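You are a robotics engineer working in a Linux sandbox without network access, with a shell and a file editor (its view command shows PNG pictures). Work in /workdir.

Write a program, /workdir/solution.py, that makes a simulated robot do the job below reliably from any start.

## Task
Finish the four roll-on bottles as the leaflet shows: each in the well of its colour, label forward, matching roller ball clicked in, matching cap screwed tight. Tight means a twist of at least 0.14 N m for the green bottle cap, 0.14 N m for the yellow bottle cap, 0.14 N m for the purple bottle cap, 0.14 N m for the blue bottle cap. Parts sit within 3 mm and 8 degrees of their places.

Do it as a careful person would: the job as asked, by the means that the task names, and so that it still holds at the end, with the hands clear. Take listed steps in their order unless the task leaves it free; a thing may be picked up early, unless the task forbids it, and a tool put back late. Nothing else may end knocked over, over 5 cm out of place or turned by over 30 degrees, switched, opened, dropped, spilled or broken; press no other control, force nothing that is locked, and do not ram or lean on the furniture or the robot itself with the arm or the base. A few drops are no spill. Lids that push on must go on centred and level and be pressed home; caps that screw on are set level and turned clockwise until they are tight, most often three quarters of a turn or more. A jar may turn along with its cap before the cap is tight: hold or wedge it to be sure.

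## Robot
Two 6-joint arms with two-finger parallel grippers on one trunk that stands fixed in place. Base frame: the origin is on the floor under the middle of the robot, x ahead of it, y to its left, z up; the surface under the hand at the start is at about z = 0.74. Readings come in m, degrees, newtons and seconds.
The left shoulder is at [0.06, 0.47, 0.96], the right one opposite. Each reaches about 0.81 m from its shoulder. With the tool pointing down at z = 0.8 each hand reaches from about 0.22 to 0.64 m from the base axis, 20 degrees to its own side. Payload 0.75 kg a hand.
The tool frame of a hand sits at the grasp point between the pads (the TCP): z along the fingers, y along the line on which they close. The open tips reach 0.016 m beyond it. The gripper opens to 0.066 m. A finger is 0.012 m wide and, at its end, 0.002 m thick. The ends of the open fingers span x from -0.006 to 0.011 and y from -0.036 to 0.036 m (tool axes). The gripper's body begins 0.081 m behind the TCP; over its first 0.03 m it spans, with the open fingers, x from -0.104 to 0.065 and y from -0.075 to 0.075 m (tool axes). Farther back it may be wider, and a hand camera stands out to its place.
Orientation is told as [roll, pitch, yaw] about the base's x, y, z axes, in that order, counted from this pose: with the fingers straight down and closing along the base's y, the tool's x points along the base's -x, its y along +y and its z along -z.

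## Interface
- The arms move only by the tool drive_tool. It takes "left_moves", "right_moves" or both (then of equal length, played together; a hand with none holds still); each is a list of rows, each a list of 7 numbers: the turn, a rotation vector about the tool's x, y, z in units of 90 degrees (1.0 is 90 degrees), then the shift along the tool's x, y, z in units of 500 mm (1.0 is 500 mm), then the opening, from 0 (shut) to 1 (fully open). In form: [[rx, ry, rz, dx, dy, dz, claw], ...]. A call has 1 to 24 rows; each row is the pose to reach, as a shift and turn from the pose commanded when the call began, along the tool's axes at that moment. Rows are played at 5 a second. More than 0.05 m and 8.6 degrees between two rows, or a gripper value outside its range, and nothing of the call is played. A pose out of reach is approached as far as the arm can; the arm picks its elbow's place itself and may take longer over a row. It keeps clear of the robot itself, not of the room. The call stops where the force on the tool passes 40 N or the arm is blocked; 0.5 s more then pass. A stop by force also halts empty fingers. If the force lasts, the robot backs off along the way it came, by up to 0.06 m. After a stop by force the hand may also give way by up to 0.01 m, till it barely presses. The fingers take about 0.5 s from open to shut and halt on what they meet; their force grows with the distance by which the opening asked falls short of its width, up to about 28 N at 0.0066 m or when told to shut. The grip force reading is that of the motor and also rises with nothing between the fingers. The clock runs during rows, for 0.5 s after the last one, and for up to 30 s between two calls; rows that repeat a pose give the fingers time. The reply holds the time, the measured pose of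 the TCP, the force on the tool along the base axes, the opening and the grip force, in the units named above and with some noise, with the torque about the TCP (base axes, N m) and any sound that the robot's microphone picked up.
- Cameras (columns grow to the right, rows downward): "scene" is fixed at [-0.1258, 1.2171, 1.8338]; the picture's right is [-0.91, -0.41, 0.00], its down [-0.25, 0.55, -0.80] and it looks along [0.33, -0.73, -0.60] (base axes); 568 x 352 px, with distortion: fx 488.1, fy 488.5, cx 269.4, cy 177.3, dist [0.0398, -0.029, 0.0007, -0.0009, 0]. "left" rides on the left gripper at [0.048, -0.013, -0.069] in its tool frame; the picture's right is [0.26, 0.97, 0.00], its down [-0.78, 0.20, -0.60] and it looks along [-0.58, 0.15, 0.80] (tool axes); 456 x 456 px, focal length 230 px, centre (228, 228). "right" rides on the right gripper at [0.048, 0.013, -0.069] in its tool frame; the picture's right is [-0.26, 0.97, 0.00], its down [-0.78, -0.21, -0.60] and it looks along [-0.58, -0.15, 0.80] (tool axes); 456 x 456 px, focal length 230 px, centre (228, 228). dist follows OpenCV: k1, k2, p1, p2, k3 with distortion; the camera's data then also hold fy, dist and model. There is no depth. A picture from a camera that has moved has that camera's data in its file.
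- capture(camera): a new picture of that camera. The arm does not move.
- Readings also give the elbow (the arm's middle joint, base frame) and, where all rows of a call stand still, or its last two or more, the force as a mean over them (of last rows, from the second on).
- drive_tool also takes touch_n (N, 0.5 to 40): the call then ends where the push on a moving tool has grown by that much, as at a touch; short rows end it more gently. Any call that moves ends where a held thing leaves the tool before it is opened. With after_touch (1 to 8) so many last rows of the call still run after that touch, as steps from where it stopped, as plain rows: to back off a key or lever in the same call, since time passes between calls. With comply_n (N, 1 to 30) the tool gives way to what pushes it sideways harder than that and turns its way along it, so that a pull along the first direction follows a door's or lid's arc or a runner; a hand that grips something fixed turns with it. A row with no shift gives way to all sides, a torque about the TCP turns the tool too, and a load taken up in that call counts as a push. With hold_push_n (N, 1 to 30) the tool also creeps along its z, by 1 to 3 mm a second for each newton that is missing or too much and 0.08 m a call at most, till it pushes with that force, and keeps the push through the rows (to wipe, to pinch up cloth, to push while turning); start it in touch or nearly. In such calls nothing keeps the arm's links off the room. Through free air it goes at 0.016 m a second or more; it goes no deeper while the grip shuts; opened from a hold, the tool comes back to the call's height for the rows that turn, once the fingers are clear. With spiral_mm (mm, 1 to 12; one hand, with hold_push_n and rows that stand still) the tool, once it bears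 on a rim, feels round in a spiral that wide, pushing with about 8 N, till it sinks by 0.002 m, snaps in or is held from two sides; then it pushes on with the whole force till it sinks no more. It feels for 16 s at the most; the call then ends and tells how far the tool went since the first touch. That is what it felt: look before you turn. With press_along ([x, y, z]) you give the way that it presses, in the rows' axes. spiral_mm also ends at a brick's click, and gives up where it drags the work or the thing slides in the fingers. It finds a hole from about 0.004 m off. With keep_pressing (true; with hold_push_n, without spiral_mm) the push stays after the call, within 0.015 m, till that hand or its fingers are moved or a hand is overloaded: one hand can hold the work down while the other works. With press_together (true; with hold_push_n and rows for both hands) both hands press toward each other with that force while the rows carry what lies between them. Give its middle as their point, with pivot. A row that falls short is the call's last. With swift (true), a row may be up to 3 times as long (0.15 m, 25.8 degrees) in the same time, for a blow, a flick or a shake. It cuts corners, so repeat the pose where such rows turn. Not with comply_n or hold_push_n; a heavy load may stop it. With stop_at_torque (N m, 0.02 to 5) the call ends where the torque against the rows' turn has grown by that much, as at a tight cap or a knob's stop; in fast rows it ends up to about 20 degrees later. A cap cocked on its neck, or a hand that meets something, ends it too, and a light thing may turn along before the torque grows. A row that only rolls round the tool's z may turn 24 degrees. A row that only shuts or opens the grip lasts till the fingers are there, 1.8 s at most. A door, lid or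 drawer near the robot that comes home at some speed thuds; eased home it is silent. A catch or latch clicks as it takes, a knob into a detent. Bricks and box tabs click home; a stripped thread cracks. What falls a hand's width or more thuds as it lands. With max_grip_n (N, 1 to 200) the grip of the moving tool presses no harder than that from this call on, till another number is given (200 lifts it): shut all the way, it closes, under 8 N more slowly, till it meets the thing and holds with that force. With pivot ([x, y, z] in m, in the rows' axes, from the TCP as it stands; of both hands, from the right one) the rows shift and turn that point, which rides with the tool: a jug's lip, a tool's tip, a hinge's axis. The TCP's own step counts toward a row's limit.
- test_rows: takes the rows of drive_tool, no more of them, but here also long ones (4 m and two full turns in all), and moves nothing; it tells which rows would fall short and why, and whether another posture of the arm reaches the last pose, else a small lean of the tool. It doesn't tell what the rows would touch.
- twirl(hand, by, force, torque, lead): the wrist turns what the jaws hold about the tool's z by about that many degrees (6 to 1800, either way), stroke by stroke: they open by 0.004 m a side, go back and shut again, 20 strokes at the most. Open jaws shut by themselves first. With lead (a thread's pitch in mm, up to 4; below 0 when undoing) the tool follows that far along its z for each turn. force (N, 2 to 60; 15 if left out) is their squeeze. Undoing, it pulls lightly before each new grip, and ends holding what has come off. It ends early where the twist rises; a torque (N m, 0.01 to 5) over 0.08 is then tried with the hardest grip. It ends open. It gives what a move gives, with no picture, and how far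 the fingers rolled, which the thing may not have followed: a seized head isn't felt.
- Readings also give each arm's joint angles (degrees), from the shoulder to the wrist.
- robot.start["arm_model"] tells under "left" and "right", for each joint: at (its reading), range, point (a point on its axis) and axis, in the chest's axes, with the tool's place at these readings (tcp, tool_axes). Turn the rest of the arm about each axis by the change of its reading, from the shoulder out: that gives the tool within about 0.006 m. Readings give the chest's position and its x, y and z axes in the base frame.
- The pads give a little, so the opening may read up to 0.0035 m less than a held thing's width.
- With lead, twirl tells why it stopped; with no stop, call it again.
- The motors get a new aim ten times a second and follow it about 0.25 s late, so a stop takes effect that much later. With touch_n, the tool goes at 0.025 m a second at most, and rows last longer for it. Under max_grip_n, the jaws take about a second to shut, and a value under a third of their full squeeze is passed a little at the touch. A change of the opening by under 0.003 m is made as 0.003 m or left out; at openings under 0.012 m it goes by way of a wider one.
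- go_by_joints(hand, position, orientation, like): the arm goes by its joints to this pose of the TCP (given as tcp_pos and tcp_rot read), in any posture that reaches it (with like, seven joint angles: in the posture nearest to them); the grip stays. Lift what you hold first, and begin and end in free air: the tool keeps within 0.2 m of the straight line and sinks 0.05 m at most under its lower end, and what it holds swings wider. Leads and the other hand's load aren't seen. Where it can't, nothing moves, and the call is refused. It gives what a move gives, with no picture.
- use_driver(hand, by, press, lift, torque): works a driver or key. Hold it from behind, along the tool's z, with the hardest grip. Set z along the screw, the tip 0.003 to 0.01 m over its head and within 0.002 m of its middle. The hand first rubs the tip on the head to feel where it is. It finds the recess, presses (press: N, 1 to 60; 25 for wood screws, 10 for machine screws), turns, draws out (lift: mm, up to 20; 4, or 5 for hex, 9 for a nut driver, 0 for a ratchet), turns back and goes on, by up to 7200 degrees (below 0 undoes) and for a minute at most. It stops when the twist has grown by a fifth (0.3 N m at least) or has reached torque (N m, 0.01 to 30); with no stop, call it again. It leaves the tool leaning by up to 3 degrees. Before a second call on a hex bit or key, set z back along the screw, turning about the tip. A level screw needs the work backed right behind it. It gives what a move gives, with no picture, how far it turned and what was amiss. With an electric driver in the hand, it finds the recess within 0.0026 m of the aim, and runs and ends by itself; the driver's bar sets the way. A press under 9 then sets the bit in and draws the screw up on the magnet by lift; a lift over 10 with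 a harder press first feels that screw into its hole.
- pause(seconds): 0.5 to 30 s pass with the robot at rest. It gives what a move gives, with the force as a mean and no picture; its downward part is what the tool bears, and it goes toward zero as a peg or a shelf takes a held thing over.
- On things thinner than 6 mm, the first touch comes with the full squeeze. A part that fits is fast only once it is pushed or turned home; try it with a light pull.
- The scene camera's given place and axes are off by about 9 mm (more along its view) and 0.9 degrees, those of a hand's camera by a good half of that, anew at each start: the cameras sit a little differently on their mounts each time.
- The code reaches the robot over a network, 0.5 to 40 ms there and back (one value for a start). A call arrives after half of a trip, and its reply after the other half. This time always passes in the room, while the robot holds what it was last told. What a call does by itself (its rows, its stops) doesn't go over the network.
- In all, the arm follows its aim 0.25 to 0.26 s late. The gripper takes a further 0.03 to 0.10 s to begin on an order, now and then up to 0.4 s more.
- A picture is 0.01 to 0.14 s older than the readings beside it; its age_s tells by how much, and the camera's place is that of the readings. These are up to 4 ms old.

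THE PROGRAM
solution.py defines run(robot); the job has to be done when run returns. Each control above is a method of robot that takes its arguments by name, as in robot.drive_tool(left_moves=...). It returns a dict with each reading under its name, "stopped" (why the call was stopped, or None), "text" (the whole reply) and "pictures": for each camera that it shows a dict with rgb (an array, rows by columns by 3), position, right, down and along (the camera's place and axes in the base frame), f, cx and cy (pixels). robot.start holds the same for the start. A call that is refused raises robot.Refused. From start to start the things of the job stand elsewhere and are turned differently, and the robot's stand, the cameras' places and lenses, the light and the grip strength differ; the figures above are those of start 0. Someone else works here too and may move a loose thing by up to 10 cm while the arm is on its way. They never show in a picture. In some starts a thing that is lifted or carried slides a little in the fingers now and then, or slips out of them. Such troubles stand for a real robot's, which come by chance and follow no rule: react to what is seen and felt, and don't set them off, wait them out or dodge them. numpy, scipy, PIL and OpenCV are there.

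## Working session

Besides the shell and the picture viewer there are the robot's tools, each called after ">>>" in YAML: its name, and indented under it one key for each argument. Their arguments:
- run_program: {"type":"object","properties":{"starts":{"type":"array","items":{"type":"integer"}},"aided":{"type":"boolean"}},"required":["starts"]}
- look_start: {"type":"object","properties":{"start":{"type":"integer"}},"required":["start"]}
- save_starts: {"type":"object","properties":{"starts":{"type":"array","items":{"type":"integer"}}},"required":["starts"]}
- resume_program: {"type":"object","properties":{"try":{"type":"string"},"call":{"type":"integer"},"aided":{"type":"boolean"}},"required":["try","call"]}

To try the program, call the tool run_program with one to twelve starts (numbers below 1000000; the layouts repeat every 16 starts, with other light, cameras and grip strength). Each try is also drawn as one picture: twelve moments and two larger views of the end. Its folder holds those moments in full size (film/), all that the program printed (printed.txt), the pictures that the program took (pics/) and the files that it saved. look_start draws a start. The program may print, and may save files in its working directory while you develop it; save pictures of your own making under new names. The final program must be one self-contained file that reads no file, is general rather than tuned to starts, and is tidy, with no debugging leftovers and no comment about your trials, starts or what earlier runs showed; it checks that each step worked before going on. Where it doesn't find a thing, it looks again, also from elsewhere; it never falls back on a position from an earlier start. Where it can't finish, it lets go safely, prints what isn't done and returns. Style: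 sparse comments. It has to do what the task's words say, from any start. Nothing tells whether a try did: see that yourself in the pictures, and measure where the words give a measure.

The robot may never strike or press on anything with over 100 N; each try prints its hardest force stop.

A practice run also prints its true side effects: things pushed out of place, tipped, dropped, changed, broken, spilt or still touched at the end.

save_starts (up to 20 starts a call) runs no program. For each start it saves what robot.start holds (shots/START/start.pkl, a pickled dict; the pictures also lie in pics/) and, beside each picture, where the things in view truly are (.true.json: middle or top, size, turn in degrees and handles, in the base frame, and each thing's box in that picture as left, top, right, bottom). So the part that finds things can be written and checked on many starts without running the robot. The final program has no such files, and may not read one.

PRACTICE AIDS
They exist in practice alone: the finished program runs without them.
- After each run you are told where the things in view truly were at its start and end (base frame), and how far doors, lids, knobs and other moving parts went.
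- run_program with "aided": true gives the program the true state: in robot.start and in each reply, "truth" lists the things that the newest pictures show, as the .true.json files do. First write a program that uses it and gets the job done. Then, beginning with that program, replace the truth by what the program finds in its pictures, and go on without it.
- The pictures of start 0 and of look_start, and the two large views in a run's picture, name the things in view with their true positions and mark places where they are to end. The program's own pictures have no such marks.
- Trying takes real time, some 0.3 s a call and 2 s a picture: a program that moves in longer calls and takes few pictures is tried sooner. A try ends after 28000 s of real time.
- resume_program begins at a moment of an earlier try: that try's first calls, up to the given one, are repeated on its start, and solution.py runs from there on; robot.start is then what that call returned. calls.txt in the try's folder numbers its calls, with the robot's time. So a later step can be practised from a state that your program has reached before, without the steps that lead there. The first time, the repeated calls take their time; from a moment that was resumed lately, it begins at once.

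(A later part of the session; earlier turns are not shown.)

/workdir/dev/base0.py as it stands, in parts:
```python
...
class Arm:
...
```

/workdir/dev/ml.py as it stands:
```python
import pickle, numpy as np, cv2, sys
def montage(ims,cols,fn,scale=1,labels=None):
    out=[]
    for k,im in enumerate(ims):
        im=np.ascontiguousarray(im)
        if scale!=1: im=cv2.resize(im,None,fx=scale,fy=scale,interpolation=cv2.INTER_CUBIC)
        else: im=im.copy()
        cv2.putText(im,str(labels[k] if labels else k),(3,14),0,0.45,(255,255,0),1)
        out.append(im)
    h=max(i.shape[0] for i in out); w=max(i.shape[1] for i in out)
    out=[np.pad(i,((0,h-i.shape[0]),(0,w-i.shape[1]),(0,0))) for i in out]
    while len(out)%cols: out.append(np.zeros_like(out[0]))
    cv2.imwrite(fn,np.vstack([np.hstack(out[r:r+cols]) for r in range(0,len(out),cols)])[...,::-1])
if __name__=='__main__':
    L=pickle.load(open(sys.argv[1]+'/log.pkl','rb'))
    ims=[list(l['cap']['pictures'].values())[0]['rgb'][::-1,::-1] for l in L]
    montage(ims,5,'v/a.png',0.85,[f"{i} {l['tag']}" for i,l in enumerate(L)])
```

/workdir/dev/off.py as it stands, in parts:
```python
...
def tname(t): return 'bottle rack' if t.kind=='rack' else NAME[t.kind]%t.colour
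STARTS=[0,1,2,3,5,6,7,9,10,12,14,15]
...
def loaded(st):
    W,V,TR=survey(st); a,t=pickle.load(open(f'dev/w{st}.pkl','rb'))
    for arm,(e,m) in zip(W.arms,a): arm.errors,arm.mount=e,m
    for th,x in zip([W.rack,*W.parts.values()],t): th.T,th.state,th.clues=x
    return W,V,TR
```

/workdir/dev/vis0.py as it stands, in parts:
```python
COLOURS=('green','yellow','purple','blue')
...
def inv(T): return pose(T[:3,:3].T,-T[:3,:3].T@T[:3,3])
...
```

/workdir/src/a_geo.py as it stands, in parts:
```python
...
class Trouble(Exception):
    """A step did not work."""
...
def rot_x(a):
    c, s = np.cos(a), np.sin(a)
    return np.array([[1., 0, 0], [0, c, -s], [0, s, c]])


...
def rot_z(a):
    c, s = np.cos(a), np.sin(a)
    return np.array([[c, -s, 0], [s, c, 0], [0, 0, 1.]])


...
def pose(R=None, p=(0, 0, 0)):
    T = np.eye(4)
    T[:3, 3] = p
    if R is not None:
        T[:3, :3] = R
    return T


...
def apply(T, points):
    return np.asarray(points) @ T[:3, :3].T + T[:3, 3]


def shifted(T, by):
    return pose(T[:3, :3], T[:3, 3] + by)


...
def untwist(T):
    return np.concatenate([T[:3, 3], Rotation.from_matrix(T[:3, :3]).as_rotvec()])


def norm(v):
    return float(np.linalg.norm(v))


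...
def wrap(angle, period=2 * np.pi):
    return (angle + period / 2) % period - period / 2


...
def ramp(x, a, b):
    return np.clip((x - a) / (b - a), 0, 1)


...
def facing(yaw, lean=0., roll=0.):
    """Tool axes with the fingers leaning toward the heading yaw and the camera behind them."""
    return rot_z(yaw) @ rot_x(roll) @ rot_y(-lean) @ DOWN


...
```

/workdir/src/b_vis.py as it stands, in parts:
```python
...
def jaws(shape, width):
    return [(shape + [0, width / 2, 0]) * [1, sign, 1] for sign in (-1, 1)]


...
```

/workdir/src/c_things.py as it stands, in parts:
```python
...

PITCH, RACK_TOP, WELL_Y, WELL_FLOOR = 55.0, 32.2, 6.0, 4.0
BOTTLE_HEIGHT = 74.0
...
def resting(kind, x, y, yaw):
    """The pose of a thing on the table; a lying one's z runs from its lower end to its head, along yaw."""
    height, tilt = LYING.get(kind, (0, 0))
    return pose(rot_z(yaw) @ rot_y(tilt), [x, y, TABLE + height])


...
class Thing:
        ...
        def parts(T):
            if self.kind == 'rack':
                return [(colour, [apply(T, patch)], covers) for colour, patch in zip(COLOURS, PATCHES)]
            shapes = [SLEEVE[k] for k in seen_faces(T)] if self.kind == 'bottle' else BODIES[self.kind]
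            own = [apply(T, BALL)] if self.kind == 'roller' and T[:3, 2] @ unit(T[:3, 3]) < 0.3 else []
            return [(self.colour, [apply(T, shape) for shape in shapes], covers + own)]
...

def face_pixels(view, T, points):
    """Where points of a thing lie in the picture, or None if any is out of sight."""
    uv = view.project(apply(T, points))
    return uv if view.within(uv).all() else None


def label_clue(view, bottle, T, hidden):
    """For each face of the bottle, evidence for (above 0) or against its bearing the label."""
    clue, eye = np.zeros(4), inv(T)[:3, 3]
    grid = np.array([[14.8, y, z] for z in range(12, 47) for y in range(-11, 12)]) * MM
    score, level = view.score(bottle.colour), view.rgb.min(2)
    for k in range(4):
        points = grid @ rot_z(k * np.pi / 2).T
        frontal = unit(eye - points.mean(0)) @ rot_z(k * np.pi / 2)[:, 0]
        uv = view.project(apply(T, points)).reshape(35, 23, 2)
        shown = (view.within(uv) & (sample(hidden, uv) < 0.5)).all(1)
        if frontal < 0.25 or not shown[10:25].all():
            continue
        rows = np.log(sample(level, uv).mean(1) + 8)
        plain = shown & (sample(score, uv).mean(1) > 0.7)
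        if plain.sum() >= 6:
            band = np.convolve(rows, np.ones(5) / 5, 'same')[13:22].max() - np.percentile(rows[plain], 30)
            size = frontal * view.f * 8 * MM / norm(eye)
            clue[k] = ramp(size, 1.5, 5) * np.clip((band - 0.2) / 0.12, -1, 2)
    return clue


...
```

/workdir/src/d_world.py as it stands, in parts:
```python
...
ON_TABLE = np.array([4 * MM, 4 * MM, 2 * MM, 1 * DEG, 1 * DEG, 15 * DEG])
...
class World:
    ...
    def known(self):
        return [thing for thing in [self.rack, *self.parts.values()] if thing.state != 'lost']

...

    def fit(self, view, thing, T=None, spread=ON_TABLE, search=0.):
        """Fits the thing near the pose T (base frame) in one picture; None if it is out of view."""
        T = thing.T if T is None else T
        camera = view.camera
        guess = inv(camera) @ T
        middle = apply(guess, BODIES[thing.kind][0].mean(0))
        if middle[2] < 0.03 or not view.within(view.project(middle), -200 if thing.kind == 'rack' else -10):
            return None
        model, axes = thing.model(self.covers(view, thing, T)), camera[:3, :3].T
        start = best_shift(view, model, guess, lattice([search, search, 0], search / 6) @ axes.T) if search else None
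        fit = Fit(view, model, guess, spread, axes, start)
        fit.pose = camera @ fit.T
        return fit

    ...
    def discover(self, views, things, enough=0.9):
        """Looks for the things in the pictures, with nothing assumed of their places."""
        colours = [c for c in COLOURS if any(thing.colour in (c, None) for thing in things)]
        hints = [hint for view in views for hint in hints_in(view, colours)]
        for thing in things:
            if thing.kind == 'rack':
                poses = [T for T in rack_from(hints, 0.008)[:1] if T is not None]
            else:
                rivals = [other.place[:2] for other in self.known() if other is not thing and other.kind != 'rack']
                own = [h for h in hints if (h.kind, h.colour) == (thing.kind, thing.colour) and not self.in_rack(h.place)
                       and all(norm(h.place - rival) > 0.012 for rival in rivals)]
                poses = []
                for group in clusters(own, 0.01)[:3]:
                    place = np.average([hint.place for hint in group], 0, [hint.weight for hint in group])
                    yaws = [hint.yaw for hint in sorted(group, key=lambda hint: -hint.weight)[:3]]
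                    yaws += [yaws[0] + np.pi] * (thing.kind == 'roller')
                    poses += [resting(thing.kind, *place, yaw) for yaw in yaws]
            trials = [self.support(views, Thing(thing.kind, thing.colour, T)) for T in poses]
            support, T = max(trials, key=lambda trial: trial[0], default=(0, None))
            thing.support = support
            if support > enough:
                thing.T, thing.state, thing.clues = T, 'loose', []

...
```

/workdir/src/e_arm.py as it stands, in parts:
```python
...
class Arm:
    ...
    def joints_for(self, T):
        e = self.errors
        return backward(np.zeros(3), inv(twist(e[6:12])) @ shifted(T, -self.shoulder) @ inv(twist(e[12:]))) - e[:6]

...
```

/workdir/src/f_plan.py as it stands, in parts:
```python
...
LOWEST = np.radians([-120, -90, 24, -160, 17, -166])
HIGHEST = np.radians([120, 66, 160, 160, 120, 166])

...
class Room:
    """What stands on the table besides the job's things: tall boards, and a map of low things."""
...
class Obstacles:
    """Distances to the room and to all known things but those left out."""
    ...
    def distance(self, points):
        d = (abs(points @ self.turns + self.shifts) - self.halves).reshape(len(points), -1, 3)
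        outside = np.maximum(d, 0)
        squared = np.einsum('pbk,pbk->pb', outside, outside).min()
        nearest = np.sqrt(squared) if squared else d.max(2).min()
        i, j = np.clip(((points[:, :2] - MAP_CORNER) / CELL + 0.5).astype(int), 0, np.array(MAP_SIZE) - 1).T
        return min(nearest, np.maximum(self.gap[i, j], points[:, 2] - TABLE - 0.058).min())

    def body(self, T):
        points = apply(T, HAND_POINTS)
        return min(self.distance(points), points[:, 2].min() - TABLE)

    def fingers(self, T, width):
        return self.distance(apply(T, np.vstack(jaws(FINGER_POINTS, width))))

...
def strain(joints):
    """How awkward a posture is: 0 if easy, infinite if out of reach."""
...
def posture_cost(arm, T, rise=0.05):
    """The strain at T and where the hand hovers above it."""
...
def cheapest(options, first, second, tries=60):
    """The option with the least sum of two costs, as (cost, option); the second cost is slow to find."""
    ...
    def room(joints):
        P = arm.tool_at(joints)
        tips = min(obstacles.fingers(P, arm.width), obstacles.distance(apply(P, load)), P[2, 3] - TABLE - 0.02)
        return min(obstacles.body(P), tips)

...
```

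View /workdir/v/a.png

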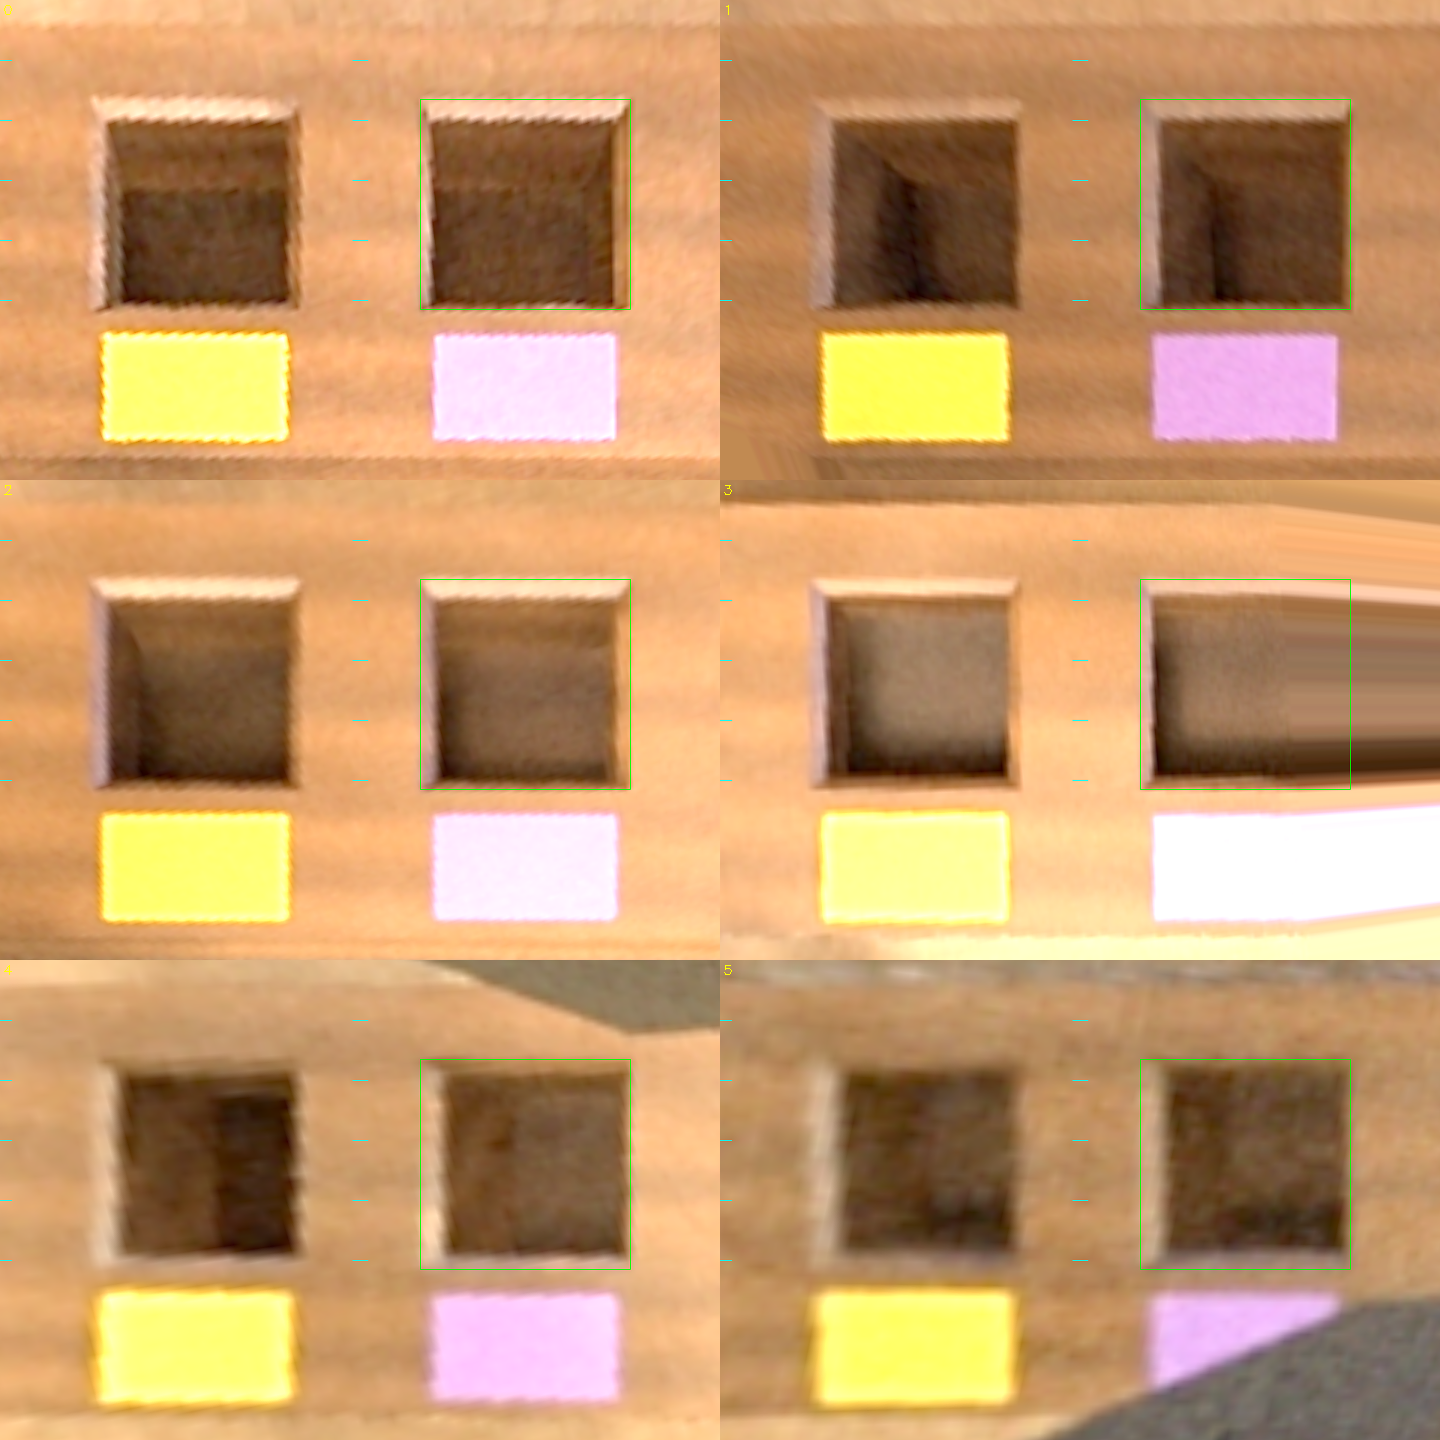

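```bash
cd /workdir && python3 - <<'E'
import re
s=open('src/c_things.py').read()
s=s.replace("55.0, 32.2, 6.0, 4.0","55.0, 32.2, 6.0, 10.0")
s=s[:s.index("def face_pixels")]+s[s.index("def label_clue"):]
open('src/c_things.py','w').write(s)
s=open('src/d_world.py').read()
s=s.replace("def fit(self, view, thing, T=None, spread=ON_TABLE, search=0.):","def fit(self, view, thing, T=None, spread=ON_TABLE, search=0., axes=np.eye(3)):")
s=s.replace("camera[:3, :3].T\n        start","camera[:3, :3].T @ axes\n        start")
s=s.replace("            thing.support = support\n","")
open('src/d_world.py','w').write(s)
E
cat > src/g_grips.py <<'E'
# ---------------------------------------------------------------- choosing grips

PAD = 3 * MM
TIPS = np.array([[-1.5, 0, 14.3], [8.1, 0, 16]]) * MM
WIDTHS = {'bottle': 30 * MM, 'roller': 17 * MM, 'cap': 25 * MM}
WIDER_TO_TAKE, WIDER_TO_LEAVE = 16 * MM, 9 * MM
SEAT_HEIGHTS = {'roller': BOTTLE_HEIGHT + 3.67, 'cap': BOTTLE_HEIGHT + 6}


def gripping(point, yaw, lean, drop):
    """The tool's pose with the pads on the point and the tips reaching drop below it."""
    R = facing(yaw, lean)
    crossing = (((TIPS - [PAD, 0, 0]) @ -R[2]).max() - drop) / np.cos(lean)
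    return pose(R, point - R @ [PAD, 0, crossing])


def grips(thing):
    """The ways to take a loose thing, as (the thing's pose in the hand, cost)."""
    if thing.kind == 'bottle':
        point, drop = thing.place + 44 * MM * UP, 14 * MM
        ways = [(thing.yaw + k * np.pi / 2, lean, ramp(lean, 20, 60) + ramp(lean, 0, -15))
                for k in range(4) for lean in range(-15, 61, 5)]
    else:
        point = apply(thing.T, UP * MM * (4.5 if thing.kind == 'roller' else 6))
        drop = point[2] - TABLE - (1.5 if thing.kind == 'roller' else 3) * MM
        ways = [(thing.yaw + k * np.pi, lean, 2 * ramp(abs(lean), 35, 60)) for k in range(2) for lean in range(-50, 51, 5)]
    return [(inv(gripping(point, yaw, lean * DEG, drop)) @ thing.T, cost) for yaw, lean, cost in ways]


def well(world, colour):
    return world.rack.T @ pose(None, np.array([(COLOURS.index(colour) - 1.5) * PITCH, WELL_Y, WELL_FLOOR]) * MM)


def seats(world, thing):
    """The poses in which the thing may end."""
    if thing.kind == 'bottle':
        return [well(world, thing.colour)]
    top = world.parts['bottle', thing.colour].place + SEAT_HEIGHTS[thing.kind] * MM * UP
    return [pose(rot_z(spin), top) for spin in np.arange(0, 360, 10) * DEG]


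def free_spots(world, thing, obstacles):
    """Places on the table, among those of the parts, where the thing may be put down for a new grip."""
    hull = cv2.convexHull(world.room.places.astype(np.float32))
    spots = []
    for x, y in itertools.product(np.arange(0.28, 0.56, 0.02), np.arange(-0.3, 0.31, 0.02)):
        if cv2.pointPolygonTest(hull, (x, y), True) > 0.015:
            free = obstacles.distance(np.array([[x, y, TABLE + 0.01]]))
            if free > 0.032:
                spots.append((min(free, 0.065), np.array([x, y])))
    chosen = []
    for _, spot in sorted(spots, key=lambda s: abs(s[1][0] - 0.38) * 0.1 + abs(s[1][1]) * 0.03 - s[0]):
        if all(norm(spot - other) > 0.06 for other in chosen):
            chosen.append(spot)
    return chosen[:10]


class Plan:
    """Which arm takes the thing with which grip and where it puts it: in its seat, or down for a better grip."""

    def __init__(self, world, thing, patience):
        self.world, self.thing = world, thing
        self.around = Obstacles(world, [thing])
        under = [world.parts[kind, thing.colour] for kind in ('bottle', 'roller')]
        self.above = Obstacles(world, [thing] + under * (thing.kind != 'bottle'))
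        ways = [(arm, grasp, cost) for arm in world.arms for grasp, cost in grips(thing)]
        takes = [cost + self.taking(arm, grasp, thing.T) for arm, grasp, cost in ways]
        endings = [self.seating(arm, grasp) for arm, grasp, _ in ways]
        k = int(np.argmin([take + ending[0] for take, ending in zip(takes, endings)]))
        self.cost, (self.arm, self.grasp, _), self.target, self.final = takes[k] + endings[k][0], ways[k], endings[k][1], True
        if self.cost > patience:
            firsts = sorted([(take, way) for take, way in zip(takes, ways) if take < np.inf], key=lambda o: o[0])
            seconds = sorted([(end[0] + way[2], way) for end, way in zip(endings, ways) if end[0] < np.inf], key=lambda o: o[0])
            self.stage(firsts, seconds, patience)
        if self.cost == np.inf:
            raise Trouble(f'no way to reach the {thing}')

    def taking(self, arm, grasp, T):
        tool = T @ inv(grasp)
        cost = posture_cost(arm, tool)
        return cost + self.around.cost(tool, WIDTHS[self.thing.kind] + WIDER_TO_TAKE) if cost < np.inf else cost

    def seating(self, arm, grasp):
        targets, back = seats(self.world, self.thing), inv(grasp)
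        lean = np.arccos(-(targets[0] @ back)[2, 2])
        if lean > 81 * DEG:
            return np.inf, None
        cost, target = cheapest(targets, lambda T: posture_cost(arm, T @ back),
                                lambda T: self.above.cost(T @ back, WIDTHS[self.thing.kind] + WIDER_TO_LEAVE))
        return cost + 1.5 * ramp(lean, 50 * DEG, 81 * DEG), target

    def stage(self, firsts, seconds, patience):
        def spread_out(options):
            kept = []
            for cost, way in options:
                if all(way[0] is not other[0] or norm(untwist(way[1] @ inv(other[1]))[3:]) > 12 * DEG for _, other in kept):
                    kept.append((cost, way))
            return kept[:8]

        def best(options, T, limit):
            found = (limit, None)
            for cost, way in options:
                if cost < found[0]:
                    found = min(found, (cost + self.taking(*way[:2], T), way), key=lambda o: o[0])
            return found

        firsts, seconds = spread_out(firsts), spread_out(seconds)
        for spot in free_spots(self.world, self.thing, self.around):
            for yaw in np.arange(0, 360, 20) * DEG:
                T = resting(self.thing.kind, *spot, yaw)
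                second, way = best(seconds, T, self.cost - patience)
                if way:
                    first, way = best([(0.5 * cost, way) for cost, way in firsts], T, self.cost - patience - second)
                if way:
                    self.cost, self.target, self.final = patience + first + second, T, False
                    self.arm, self.grasp = way[:2]


E
cat > dev/t21.py <<'E'
exec(open('dev/off.py').read())
for st in [int(x) for x in sys.argv[1:]] or STARTS:
    W,V,TR=loaded(st)
    for a in W.arms: a.joints_for=Arm.joints_for.__get__(a)
    W.room=Room(W,V); out=[]
    for t in W.parts.values():
        if t.state=='lost':
            if t.kind=='bottle': t.T=well(W,t.colour); t.state='fitted'
            continue
        if t.kind=='cap' and abs(wrap(t.yaw-TR[tname(t)]['yaw']*DEG))>1.5: t.T=t.T@pose(rot_x(np.pi))
        t0=time.time(); s='%s%s:'%(t.colour[0],t.kind[0])
        try:
            for k in range(3):
                p=Plan(W,t,2.5+2*k); a=(t.T@inv(p.grasp)); b=p.target@inv(p.grasp)
                s+='%s%.1f(%d,%d)'%(p.arm.side[0].upper(),p.cost,np.arccos(-a[2,2])/DEG*np.sign(-a[2,0]),np.arccos(-b[2,2])/DEG*np.sign(-b[2,0]))
                t.T=p.target
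                if p.final: break
                s+='>'
        except Trouble as e: s+='FAIL'; t.T=seats(W,t)[0]
        t.state='fitted'; out.append(s+'[%.0fs]'%(time.time()-t0))
    print(st); 
    for k in range(0,len(out),4): print('   ','  '.join(out[k:k+4]))
E
time python3 dev/t21.py 0 1 3 5
```

```text
0
    gb:L0.2(0,0)[0s]  yb:R2.5(50,50)[0s]  pb:L0.6(14,14)[0s]  bb:L2.6(25,25)[0s]
    gr:R3.2(14,14)>L0.7(34,-60)[1s]  yr:R2.5(-14,80)[0s]  pr:L3.0(4,4)>L0.5(34,-60)[1s]  br:L0.8(-29,65)[0s]
    gc:R2.8(10,10)>L0.3(35,-55)[1s]  yc:L0.2(35,-54)[0s]  pc:R1.5(-10,80)[0s]  bc:R0.8(25,-65)[0s]
1
    gb:L0.3(14,14)[0s]  yb:L2.4(25,25)[0s]  pb:L2.7(14,14)>R0.2(0,0)[0s]  bb:L2.7(14,14)>R0.2(0,0)[0s]
    gr:L0.5(-34,60)[0s]  yr:L0.5(34,-59)[0s]  pr:R3.0(0,0)>R0.5(-34,60)[1s]  br:L2.3(24,-70)[0s]
    gc:R0.3(35,-55)[0s]  yc:R1.2(19,-70)[0s]  pc:R1.3(19,-70)[0s]  bc:L2.7(14,14)>R0.2(35,-55)[1s]
3
    gb:L1.3(29,29)[0s]  yb:L0.2(0,0)[0s]  pb:L0.4(10,10)[0s]  bb:L0.9(25,25)[0s]
    gr:FAIL[0s]  yr:L2.9(24,-70)[0s]  pr:R3.0(19,19)>L0.5(-34,60)[1s]  br:R1.0(-34,60)[0s]
    gc:L0.5(40,-50)[0s]  yc:R2.8(-35,-35)>L0.2(35,-55)[1s]  pc:R2.7(-14,-14)>L0.2(35,-55)[0s]  bc:L0.2(-35,55)[0s]
5
    gb:L0.2(0,0)[0s]  yb:R2.9(29,29)>L0.3(0,0)[0s]  pb:L1.0(10,10)[0s]  bb:L2.1(19,19)[0s]
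    gr:L0.8(29,-65)[0s]  yr:L3.0(9,9)>L0.5(-34,60)[1s]  pr:L0.9(-29,65)[0s]  gc:L2.7(25,25)>L0.2(-35,55)[1s]
    yc:L0.4(35,-54)[0s]  pc:FAIL[1s]  bc:L0.2(35,-54)[0s]
real	0m21.794s
user	0m21.448s
sys	0m0.643s
```

```bash
cd /workdir && python3 dev/t21.py 2 6 7 9 10 12 14 15; cat > dev/t22.py <<'E'
exec(open('dev/off.py').read())
for st,key in ((3,('roller','green')),(5,('cap','purple'))):
    W,V,TR=loaded(st)
    for a in W.arms: a.joints_for=Arm.joints_for.__get__(a)
    W.room=Room(W,V); t=W.parts[key]; print(t.place,t.yaw/DEG,[(b[0][:3,3],b[1]) for b in W.room.boxes])
    for b in COLOURS: W.parts['bottle',b].T=well(W,b)
    O=Obstacles(W,[t])
    for a in W.arms:
        for g,c in grips(t)[::2]:
            T=t.T@inv(g); print(a.side,int(np.arccos(-T[2,2])/DEG*np.sign(-T[2,0])),(a.joints_for(T)/DEG).round(),'%.1f %.1f %.1f'%(posture_cost(a,T),O.body(T)*1e3,O.fingers(T,.04)*1e3)) if a.joints_for(T)[2]>12*DEG else 0
E
python3 dev/t22.py
```

```text
2
    gb:L0.2(0,0)[0s]  yb:L0.2(0,0)[0s]  pb:L0.5(0,0)[0s]  bb:L0.5(14,14)[0s]
    gr:L1.0(29,-65)[0s]  yr:L1.8(24,-70)[0s]  pr:R3.1(-19,75)[0s]  br:R3.0(19,19)>R0.5(-34,60)[1s]
    gc:R2.8(-14,-14)>L0.2(35,-55)[1s]  yc:R2.7(4,4)>L0.2(35,-55)[1s]  pc:R0.7(40,-50)[0s]  bc:R2.7(25,25)>R0.2(-35,55)[0s]
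6
    gb:L0.2(0,0)[0s]  yb:L0.2(0,0)[0s]  pb:L1.3(14,14)[0s]  bb:L1.5(40,40)[0s]
    gr:R3.0(-4,-4)>R0.5(34,-60)[0s]  yr:R3.0(25,25)>R0.5(-34,60)[1s]  pr:FAIL[0s]  br:R1.8(24,-70)[0s]
    gc:R2.7(-10,-10)>R0.2(-35,55)[1s]  yc:R1.0(19,-70)[0s]  pc:R0.2(-35,55)[0s]  bc:R1.1(35,-55)[0s]
7
    gb:L2.8(19,19)[0s]  yb:R0.3(19,19)[0s]  pb:L2.7(14,14)>R0.2(4,4)[0s]  bb:L2.7(14,14)>R0.2(0,0)[0s]
    gr:FAIL[1s]  yr:L3.7(4,4)>L0.5(-34,60)[1s]  pr:R0.9(-29,65)[0s]  br:R1.2(24,-70)[0s]
    gc:R0.2(35,-55)[0s]  yc:R1.2(-14,75)[0s]  pc:R0.8(29,-60)[0s]  bc:FAIL[1s]
9
    gb:L0.8(29,29)[0s]  yb:R1.4(45,45)[0s]  pb:R0.3(4,4)[0s]  bb:L0.2(0,0)[0s]
    gr:L3.1(-4,-4)>L0.5(-34,60)[1s]  yr:R3.1(-34,-34)>R0.6(34,-60)[1s]  pr:L3.0(4,4)>L0.5(34,-60)[1s]  br:R3.7(-24,-24)>R0.6(34,-60)[1s]
    gc:R0.2(-35,55)[0s]  yc:R1.6(40,-50)[0s]  pc:R2.0(19,-70)[0s]  bc:R2.2(-14,75)[0s]
10
    gb:L0.6(19,19)[0s]  yb:L0.3(10,10)[0s]  pb:L3.3(25,25)[0s]  bb:L0.8(29,29)[0s]
    gr:L2.2(40,-54)[0s]  yr:L0.5(34,-60)[0s]  pr:R3.1(-4,-4)>R0.5(34,-60)[1s]  br:R0.8(34,-60)[0s]
    gc:R2.7(10,10)>L0.2(35,-55)[0s]  yc:L0.5(29,-59)[0s]  pc:R1.0(25,-65)[0s]  bc:L2.4(-35,54)[0s]
12
    gb:L2.9(25,25)>R0.2(4,4)[0s]  yb:L1.5(35,35)[0s]  pb:L0.5(19,19)[0s]  bb:L0.3(10,10)[0s]
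    gr:R3.2(0,0)>R0.5(34,-60)[1s]  yr:L0.5(34,-59)[0s]  pr:R3.0(4,4)>R0.5(-34,60)[1s]  br:R0.7(-29,65)[0s]
    gc:R3.3(25,25)>R0.4(-35,55)[1s]  yc:R1.3(-14,75)[0s]  pc:R0.2(35,-54)[0s]  bc:R2.5(-10,80)[0s]
14
    yb:L0.2(0,0)[0s]  pb:L0.2(0,0)[0s]  bb:L0.7(0,0)[0s]  gr:FAIL[1s]
    yr:L2.4(40,-55)[0s]  pr:L1.4(-34,59)[0s]  br:R3.2(4,4)>R0.5(-34,60)[1s]  gc:L2.5(14,-74)[0s]
    yc:L2.7(29,-60)[1s]  pc:R0.7(-40,50)[0s]  bc:R0.7(-29,59)[0s]
15
    gb:L0.3(19,19)[0s]  yb:L0.8(25,25)[0s]  pb:L0.4(0,0)[0s]  bb:L0.2(0,0)[0s]
    gr:L3.5(9,9)>L0.5(34,-60)[1s]  yr:L1.3(-19,75)[0s]  pr:R3.9(14,14)>R1.2(-34,60)[1s]  br:R3.7(14,14)>R1.2(-34,60)[1s]
    gc:L0.8(25,-65)[0s]  yc:R1.0(19,-70)[0s]  pc:R2.7(-4,-4)>R0.2(-35,55)[1s]  bc:R0.2(-35,54)[0s]
[ 0.6  -0.07  0.75] -39.64544803364105 [(array([0. , 0. , 0.6]), array([0.19, 0.7 , 0.23])), (array([0.78, 0.08, 0.86]), array([0.07, 0.22, 0.14])), (array([ 0.81, -0.42,  0.86]), array([0.07, 0.14, 0.14]))]
[0.57 0.06 0.75] 18.402638007632174 [(array([0. , 0. , 0.6]), array([0.19, 0.7 , 0.23])), (array([0.79, 0.14, 0.86]), array([0.07, 0.22, 0.14])), (array([ 0.8 , -0.4 ,  0.86]), array([0.07, 0.16, 0.14]))]
left 40 [-50.  75.  28.  44.  66. -85.] inf -13.9 -7.5
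left 50 [-52.  74.  35.  58.  63. -96.] inf -14.4 -12.0
left -45 [-51.  74.  33.  51.  63.  89.] inf -10.4 -11.1
left -35 [-49.  77.  22.  38.  68. 101.] inf -5.1 -7.9
```

```bash
cd /workdir && sed -i 's/HIGHEST = np.radians(\[120, 66,/HIGHEST = np.radians([120, 68,/' src/f_plan.py && cat > src/g_grips.py <<'E'
# ---------------------------------------------------------------- choosing grips

PAD = 3 * MM
TIPS = np.array([[-1.5, 1, 14.3], [8.1, 2, 16]]) * MM
WIDTHS = {'bottle': 30 * MM, 'roller': 16.5 * MM, 'cap': 25 * MM}
WIDER_TO_TAKE, WIDER_TO_LEAVE = 13 * MM, 9 * MM
SEAT_HEIGHTS = {'roller': BOTTLE_HEIGHT + 3.67, 'cap': BOTTLE_HEIGHT + 6}


class Grip:
    """The pads on a point of a thing, with the tips reaching drop below it; grasp is the thing's pose in the hand."""

    def __init__(self, thing, point, R, drop, width, cost, family=None):
        tips = np.vstack(jaws(TIPS, width + WIDER_TO_TAKE)) - [PAD, 0, 0]
        crossing = ((tips @ -R[2]).max() - drop) / -R[2, 2]
        self.grasp = inv(pose(R, point - R @ [PAD, 0, crossing])) @ thing.T
        self.width, self.family = width, family
        self.cost = cost + 3 * ramp(crossing, 9.5 * MM, 13.5 * MM) if crossing < 13.5 * MM else np.inf


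def grips(thing):
    """The ways to take a loose thing; those of a family seat it alike, those of none cannot seat it."""
    width = WIDTHS[thing.kind]
    if thing.kind == 'bottle':
        return [Grip(thing, thing.place + 44 * MM * UP, facing(thing.yaw + k * np.pi / 2, lean * DEG), 14 * MM, width,
                     ramp(abs(lean), 20, 60) + ramp(lean, 0, -15), (k, lean)) for k in range(4) for lean in range(-50, 61, 5)]
    point = apply(thing.T, UP * MM * (4.5 if thing.kind == 'roller' else 6))
    drop = point[2] - TABLE - (1.5 if thing.kind == 'roller' else 2.5) * MM
    found = [Grip(thing, point, facing(thing.yaw + k * np.pi, lean * DEG, roll * DEG), drop, width,
                  2 * ramp(abs(lean), 35, 60) + abs(roll) / 20, (k, lean))
             for k in range(2) for lean in range(-50, 51, 5) for roll in (0, -10, 10, -20, 20)]
    if thing.kind == 'roller':
        found += [Grip(thing, thing.place, facing(thing.yaw + k * np.pi / 2, lean * DEG), drop, 23 * MM, 2.5)
                  for k in (1, 3) for lean in range(-50, 51, 5)]
    return [grip for grip in found if grip.cost < np.inf]


def well(world, colour):
    return world.rack.T @ pose(None, np.array([(COLOURS.index(colour) - 1.5) * PITCH, WELL_Y, WELL_FLOOR]) * MM)


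def seats(world, thing):
    """The poses in which the thing may end."""
    if thing.kind == 'bottle':
        return [well(world, thing.colour)]
    top = world.parts['bottle', thing.colour].place + SEAT_HEIGHTS[thing.kind] * MM * UP
    return [pose(rot_z(spin), top) for spin in np.arange(0, 360, 10) * DEG]


def free_spots(world, obstacles):
    """Places on the table, among those of the parts, where a thing may be put down for a new grip."""
    hull = cv2.convexHull(world.room.places.astype(np.float32))
    spots = []
    for x, y in itertools.product(np.arange(0.28, 0.52, 0.02), np.arange(-0.3, 0.31, 0.02)):
        if cv2.pointPolygonTest(hull, (x, y), True) > 0.015:
            free = obstacles.distance(np.array([[x, y, TABLE + 0.01]]))
            if free > 0.032:
                spots.append((min(free, 0.065), np.array([x, y])))
    chosen = []
    for _, spot in sorted(spots, key=lambda s: abs(s[1][0] - 0.38) * 0.1 + abs(s[1][1]) * 0.03 - s[0]):
        if all(norm(spot - other) > 0.06 for other in chosen):
            chosen.append(spot)
    return chosen[:10]


class Planner:
    """Finds which arm takes a thing with which grip, and where it puts it."""

    def __init__(self, world, thing):
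        self.world, self.thing = world, thing
        self.around = Obstacles(world, [thing])
        under = [world.parts[kind, thing.colour] for kind in ('bottle', 'roller')]
        self.above = Obstacles(world, [thing] + under * (thing.kind != 'bottle'))
        self.ways = [(arm, grip) for arm in world.arms for grip in grips(thing)]
        self.takes = np.array([self.taking(arm, grip, thing.T) for arm, grip in self.ways])

    def taking(self, arm, grip, T):
        tool = T @ inv(grip.grasp)
        cost = grip.cost + posture_cost(arm, tool)
        return cost + self.around.cost(tool, grip.width + WIDER_TO_TAKE) if cost < np.inf else cost

    def seating(self, arm, grasp):
        """The cost and the pose of the thing's best seat when it is held so."""
        targets, back = seats(self.world, self.thing), inv(grasp)
        lean = np.arccos(-(targets[0] @ back)[2, 2])
        if lean > 81 * DEG:
            return np.inf, None
        cost, target = cheapest(targets, lambda T: posture_cost(arm, T @ back),
                                lambda T: self.above.cost(T @ back, WIDTHS[self.thing.kind] + WIDER_TO_LEAVE))
        return cost + 1.5 * ramp(lean, 50 * DEG, 81 * DEG), target

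    def choose(self, detour):
        """(arm, grip, spot): the spot is None if the grip takes the thing to its seat; detour is a spot's cost."""
        ends = {}
        for arm, grip in self.ways:
            if grip.family and (arm, grip.family) not in ends:
                ends[arm, grip.family] = self.seating(arm, grip.grasp)[0]
        ends = np.array([ends.get((arm, grip.family), np.inf) for arm, grip in self.ways])
        k = int(np.argmin(self.takes + ends))
        cost, choice = self.takes[k] + ends[k], (*self.ways[k], None)
        if cost > detour:
            cost, choice = min((cost, choice), self.by_way_of_spot(ends, detour, cost), key=lambda o: o[0])
        if cost == np.inf:
            raise Trouble(f'no way to reach the {self.thing}')
        self.cost = cost
        return choice

    def by_way_of_spot(self, ends, detour, limit):
        def unlike(costs):
            kept = []
            for k in np.argsort(costs + [0.01 * grip.cost for _, grip in self.ways]):
                arm, grip = self.ways[k]
                if costs[k] < np.inf and all(arm is not a or norm(untwist(grip.grasp @ inv(g.grasp))[3:]) > 24 * DEG
                                             for _, a, g in kept):
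                    kept.append((costs[k], arm, grip))
            return kept[:10]

        def best(options, T, limit):
            found = (limit, None)
            for cost, arm, grip in options:
                if cost + grip.cost < found[0]:
                    found = min(found, (cost + self.taking(arm, grip, T), (arm, grip)), key=lambda o: o[0])
            return found

        firsts, seconds, choice = unlike(self.takes), unlike(ends), None
        for spot in free_spots(self.world, self.around):
            for yaw in np.arange(0, 360, 20) * DEG:
                T = resting(self.thing.kind, *spot, yaw)
                second, way = best(seconds, T, limit - detour)
                if way:
                    first, way = best(firsts, T, 2 * (limit - detour - second))
                if way:
                    limit, choice = detour + first / 2 + second, (*way, T)
        return limit if choice else np.inf, choice


def boxed_in(world, thing):
    """Whether the thing would be hard to take once the bottles stand in the rack."""
    bottles = [world.parts['bottle', colour] for colour in COLOURS]
    now = [bottle.T for bottle in bottles]
    for bottle in bottles:
        bottle.T = shifted(well(world, bottle.colour), 0.015 * UP)
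    later = Planner(world, thing).takes.min()
    for bottle, T in zip(bottles, now):
        bottle.T = T
    return later > 3 and later > Planner(world, thing).takes.min() + 1


E
cat > dev/t21.py <<'E'
exec(open('dev/off.py').read())
def desc(p,t,arm,grip,spot):
    tg=spot if spot is not None else p.seating(arm,grip.grasp)[1]
    a=(t.T@inv(grip.grasp)); b=tg@inv(grip.grasp); t.T=tg
    return '%s%.1f(%d/%d%s,%d)'%(arm.side[0].upper(),p.cost,np.arccos(-a[2,2])/DEG*np.sign(-a[2,0]),np.arcsin(a[2,1])/DEG,'' if grip.family else 'e',np.arccos(-b[2,2])/DEG*np.sign(-b[2,0]))
for st in [int(x) for x in sys.argv[1:]] or STARTS:
    W,V,TR=loaded(st)
    for a in W.arms: a.joints_for=Arm.joints_for.__get__(a)
    W.room=Room(W,V); out=[]; print(st)
    for t in W.parts.values():
        if t.kind=='cap' and t.state!='lost' and abs(wrap(t.yaw-TR[tname(t)]['yaw']*DEG))>1.5: t.T=t.T@pose(rot_x(np.pi))
        if t.kind!='bottle' and t.state!='lost' and boxed_in(W,t):
            p=Planner(W,t); p.cost,c=p.by_way_of_spot(np.zeros(len(p.ways)),0,np.inf); print('   early',t,desc(p,t,*c) if c else 'FAIL')
    for t in W.parts.values():
        if t.state=='lost':
            if t.kind=='bottle': t.T=well(W,t.colour); t.state='fitted'
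            continue
        t0=time.time(); s='%s%s:'%(t.colour[0],t.kind[0])
        try:
            for k in range(3):
                p=Planner(W,t); c=p.choose(2.5+2*k); s+=desc(p,t,*c)
                if c[2] is None: break
                s+='>'
        except Trouble as e: s+='FAIL'; t.T=seats(W,t)[0]
        t.state='fitted'; out.append(s+'[%.0fs]'%(time.time()-t0))
    for k in range(0,len(out),4): print('   ','  '.join(out[k:k+4]))
E
(python3 dev/t21.py 3 5 6 >/tmp/a.txt &  python3 dev/t21.py 7 14 15; wait; cat /tmp/a.txt)
```

```text
7
   early blue cap R4.0(31/10,31)
    gb:L2.5(-25/0,-25)[0s]  yb:R0.3(19/0,19)[0s]  pb:L2.7(10/0,10)>R0.2(4/0,4)[0s]  bb:L2.7(14/0,14)>R0.2(0/0,0)[0s]
    gr:FAIL[1s]  yr:L4.5(0/0,0)>R0.8(-29/0,65)[1s]  pr:R0.9(-29/0,65)[0s]  br:R1.6(-14/0,80)[0s]
    gc:R0.7(25/0,-65)[0s]  yc:R1.2(-14/0,75)[0s]  pc:R0.9(25/0,-65)[0s]  bc:R2.9(-29/0,-29)>R0.3(35/0,-55)[1s]
14
    yb:L0.2(0/0,0)[0s]  pb:L0.2(0/0,0)[0s]  bb:L0.7(0/0,0)[0s]  gr:L6.8(-40/0,-40)>L1.1(-29/0,65)[1s]
    yr:L2.4(-40/0,55)[0s]  pr:L1.4(-34/0,59)[0s]  br:R3.9(0/0,0)>R0.5(-34/0,60)[1s]  gc:L2.5(14/0,-74)[0s]
    yc:L1.7(25/0,-65)[0s]  pc:R0.8(-40/0,50)[0s]  bc:R0.7(-29/0,59)[0s]
15
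    gb:L0.3(19/0,19)[0s]  yb:L0.8(25/0,25)[0s]  pb:L0.4(0/0,0)[0s]  bb:L0.2(0/0,0)[0s]
    gr:L4.3(0/0,0)>L0.5(-34/0,60)[1s]  yr:L1.3(-19/0,75)[1s]  pr:R4.9(10/0,10)>R1.3(-24/0,70)[1s]  br:R6.0(14/0,14)>R0.9(-29/0,65)[1s]
    gc:L0.8(25/0,-65)[0s]  yc:R0.8(-36/10,55)[0s]  pc:R2.3(-17/-10,75)[1s]  bc:R0.2(-35/0,54)[1s]
3
    gb:L1.3(29/0,29)[0s]  yb:L0.2(0/0,0)[0s]  pb:L0.4(10/0,10)[0s]  bb:L0.9(25/0,25)[0s]
    gr:R6.5(-29/0e,-29)>L1.2(-19/0,75)[1s]  yr:L1.8(-24/0,70)[0s]  pr:R3.8(-19/0,-19)>L0.9(-29/0,65)[1s]  br:R1.0(-34/0,60)[0s]
    gc:L0.5(40/0,-50)[0s]  yc:R2.9(-35/0,-35)>L0.2(35/0,-55)[1s]  pc:R2.9(-4/0,-4)>L0.2(35/0,-55)[1s]  bc:L0.2(-35/0,55)[0s]
5
   early purple cap L5.1(20/-20,20)
    gb:L0.2(0/0,0)[0s]  yb:R3.0(29/0,29)>L0.3(0/0,0)[0s]  pb:L1.0(10/0,10)[0s]  bb:L2.1(19/0,19)[0s]
    gr:L2.1(29/0,-65)[0s]  yr:L3.9(0/0,0)>L0.8(-29/0,65)[1s]  pr:L0.9(-29/0,65)[0s]  gc:L3.0(25/0,25)>L0.2(35/0,-55)[1s]
    yc:L0.4(35/0,-54)[0s]  pc:R0.6(29/0,-60)[0s]  bc:L0.2(35/0,-54)[0s]
6
    gb:L0.2(0/0,0)[0s]  yb:L0.2(0/0,0)[0s]  pb:L1.3(14/0,14)[0s]  bb:L1.5(40/0,40)[0s]
    gr:R3.6(-17/10,79)[1s]  yr:R3.8(-25/0,-25)>R0.5(-34/0,59)[1s]  pr:R3.9(-22/10,74)[1s]  br:R2.3(-14/0,80)[0s]
    gc:R2.7(-17/10,75)[0s]  yc:R1.0(19/0,-70)[0s]  pc:R0.2(-35/0,55)[0s]  bc:R1.1(-36/10,55)[0s]
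```

```bash
cd /workdir && cat > dev/t22.py <<'E'
exec(open('dev/off.py').read())
for st,key in ((7,('roller','green')),):
    W,V,TR=loaded(st)
    for a in W.arms: a.joints_for=Arm.joints_for.__get__(a)
    W.room=Room(W,V); t=W.parts[key]; print(t.place/MM,t.yaw/DEG,W.rack.place/MM,W.rack.yaw/DEG)
    for o in W.known(): print(o,(o.place-t.place)/MM)
    O=Obstacles(W,[t]); rows=[]
    for a in W.arms:
        for g in grips(t):
            T=t.T@inv(g.grasp)
            if strain(a.joints_for(T))<np.inf: rows.append((a.side,g.family,int(np.arccos(-T[2,2])/DEG*np.sign(-T[2,0])),int(np.arcsin(T[2,1])/DEG),(a.joints_for(T)/DEG).round(),'%.1f'%posture_cost(a,T),round(O.body(T)*1e3,1),round(O.fingers(T,g.width+.013)*1e3,1)))
    for r in sorted(rows,key=lambda r:-min(r[-2]-5,r[-1]))[:20]: print(*r)
E
python3 dev/t22.py
```

```text
[528.07  16.72 748.6 ] -38.23113353307481 [456.01 -41.42 740.  ] -89.81885934855319
rack [-72.06 -58.14  -8.6 ]
green bottle [47.96 61.92 -8.6 ]
yellow bottle [-182.78  -30.91   -8.6 ]
purple bottle [-25.55 123.05  -8.6 ]
blue bottle [ 32.03 158.24  -8.6 ]
green roller [0. 0. 0.]
yellow roller [-8.47 76.96  0.  ]
purple roller [-206.3  -222.92    0.  ]
blue roller [-122.54 -252.58    0.  ]
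green cap [  43.27 -266.17    3.9 ]
yellow cap [-192.27 -322.82    3.9 ]
purple cap [ -62.07 -289.94    3.9 ]
blue cap [ -1.75 -59.06   3.9 ]
left (0, 20) 19 0 [-46.  65.  41.   5.  54. -10.] 0.4 19.9 1.1
left (0, 25) 25 0 [-46.  61.  52.   6.  43. -12.] 0.0 13.7 -0.9
left (0, 30) 29 0 [-46.  58.  60.   8.  33. -14.] 0.1 6.2 -3.1
left (1, -20) -22 -10 [-49.  66.  41.  17.  56. 163.] 0.9 33.7 -3.9
right None 24 0 [44. 66. 39.  7. 50. -8.] 0.5 14.1 -5.8
left (1, -25) -26 -10 [-49.  61.  51.  20.  46. 159.] 0.4 28.9 -6.4
left (0, 35) 35 0 [-46.  56.  66.  12.  24. -18.] 0.9 -1.7 -5.5
right None 29 0 [ 44.  62.  50.   9.  39. -10.] 0.1 6.6 -6.8
right None 34 0 [ 44.  59.  58.  12.  29. -13.] 0.4 -1.3 -7.6
right None -34 0 [ 44.  59.  59.  13.  28. 165.] inf -3.0 -8.6
left (1, -35) -35 0 [-46.  56.  67.  12.  23. 163.] 1.4 10.9 -9.0
left (1, -30) -31 -10 [-49.  58.  59.  25.  36. 154.] 0.3 22.0 -9.1
left (1, -35) -36 -10 [-49.  56.  66.  33.  28. 147.] 0.7 13.8 -12.0
left (1, -40) -41 -10 [-49.  55.  71.  46.  21. 134.] 1.4 11.2 -13.4
right None 39 0 [ 44.  57.  64.  18.  20. -19.] 1.5 -9.3 -8.3
right None -39 0 [ 43.  57.  65.  19.  19. 159.] 2.0 -15.9 -11.7
```

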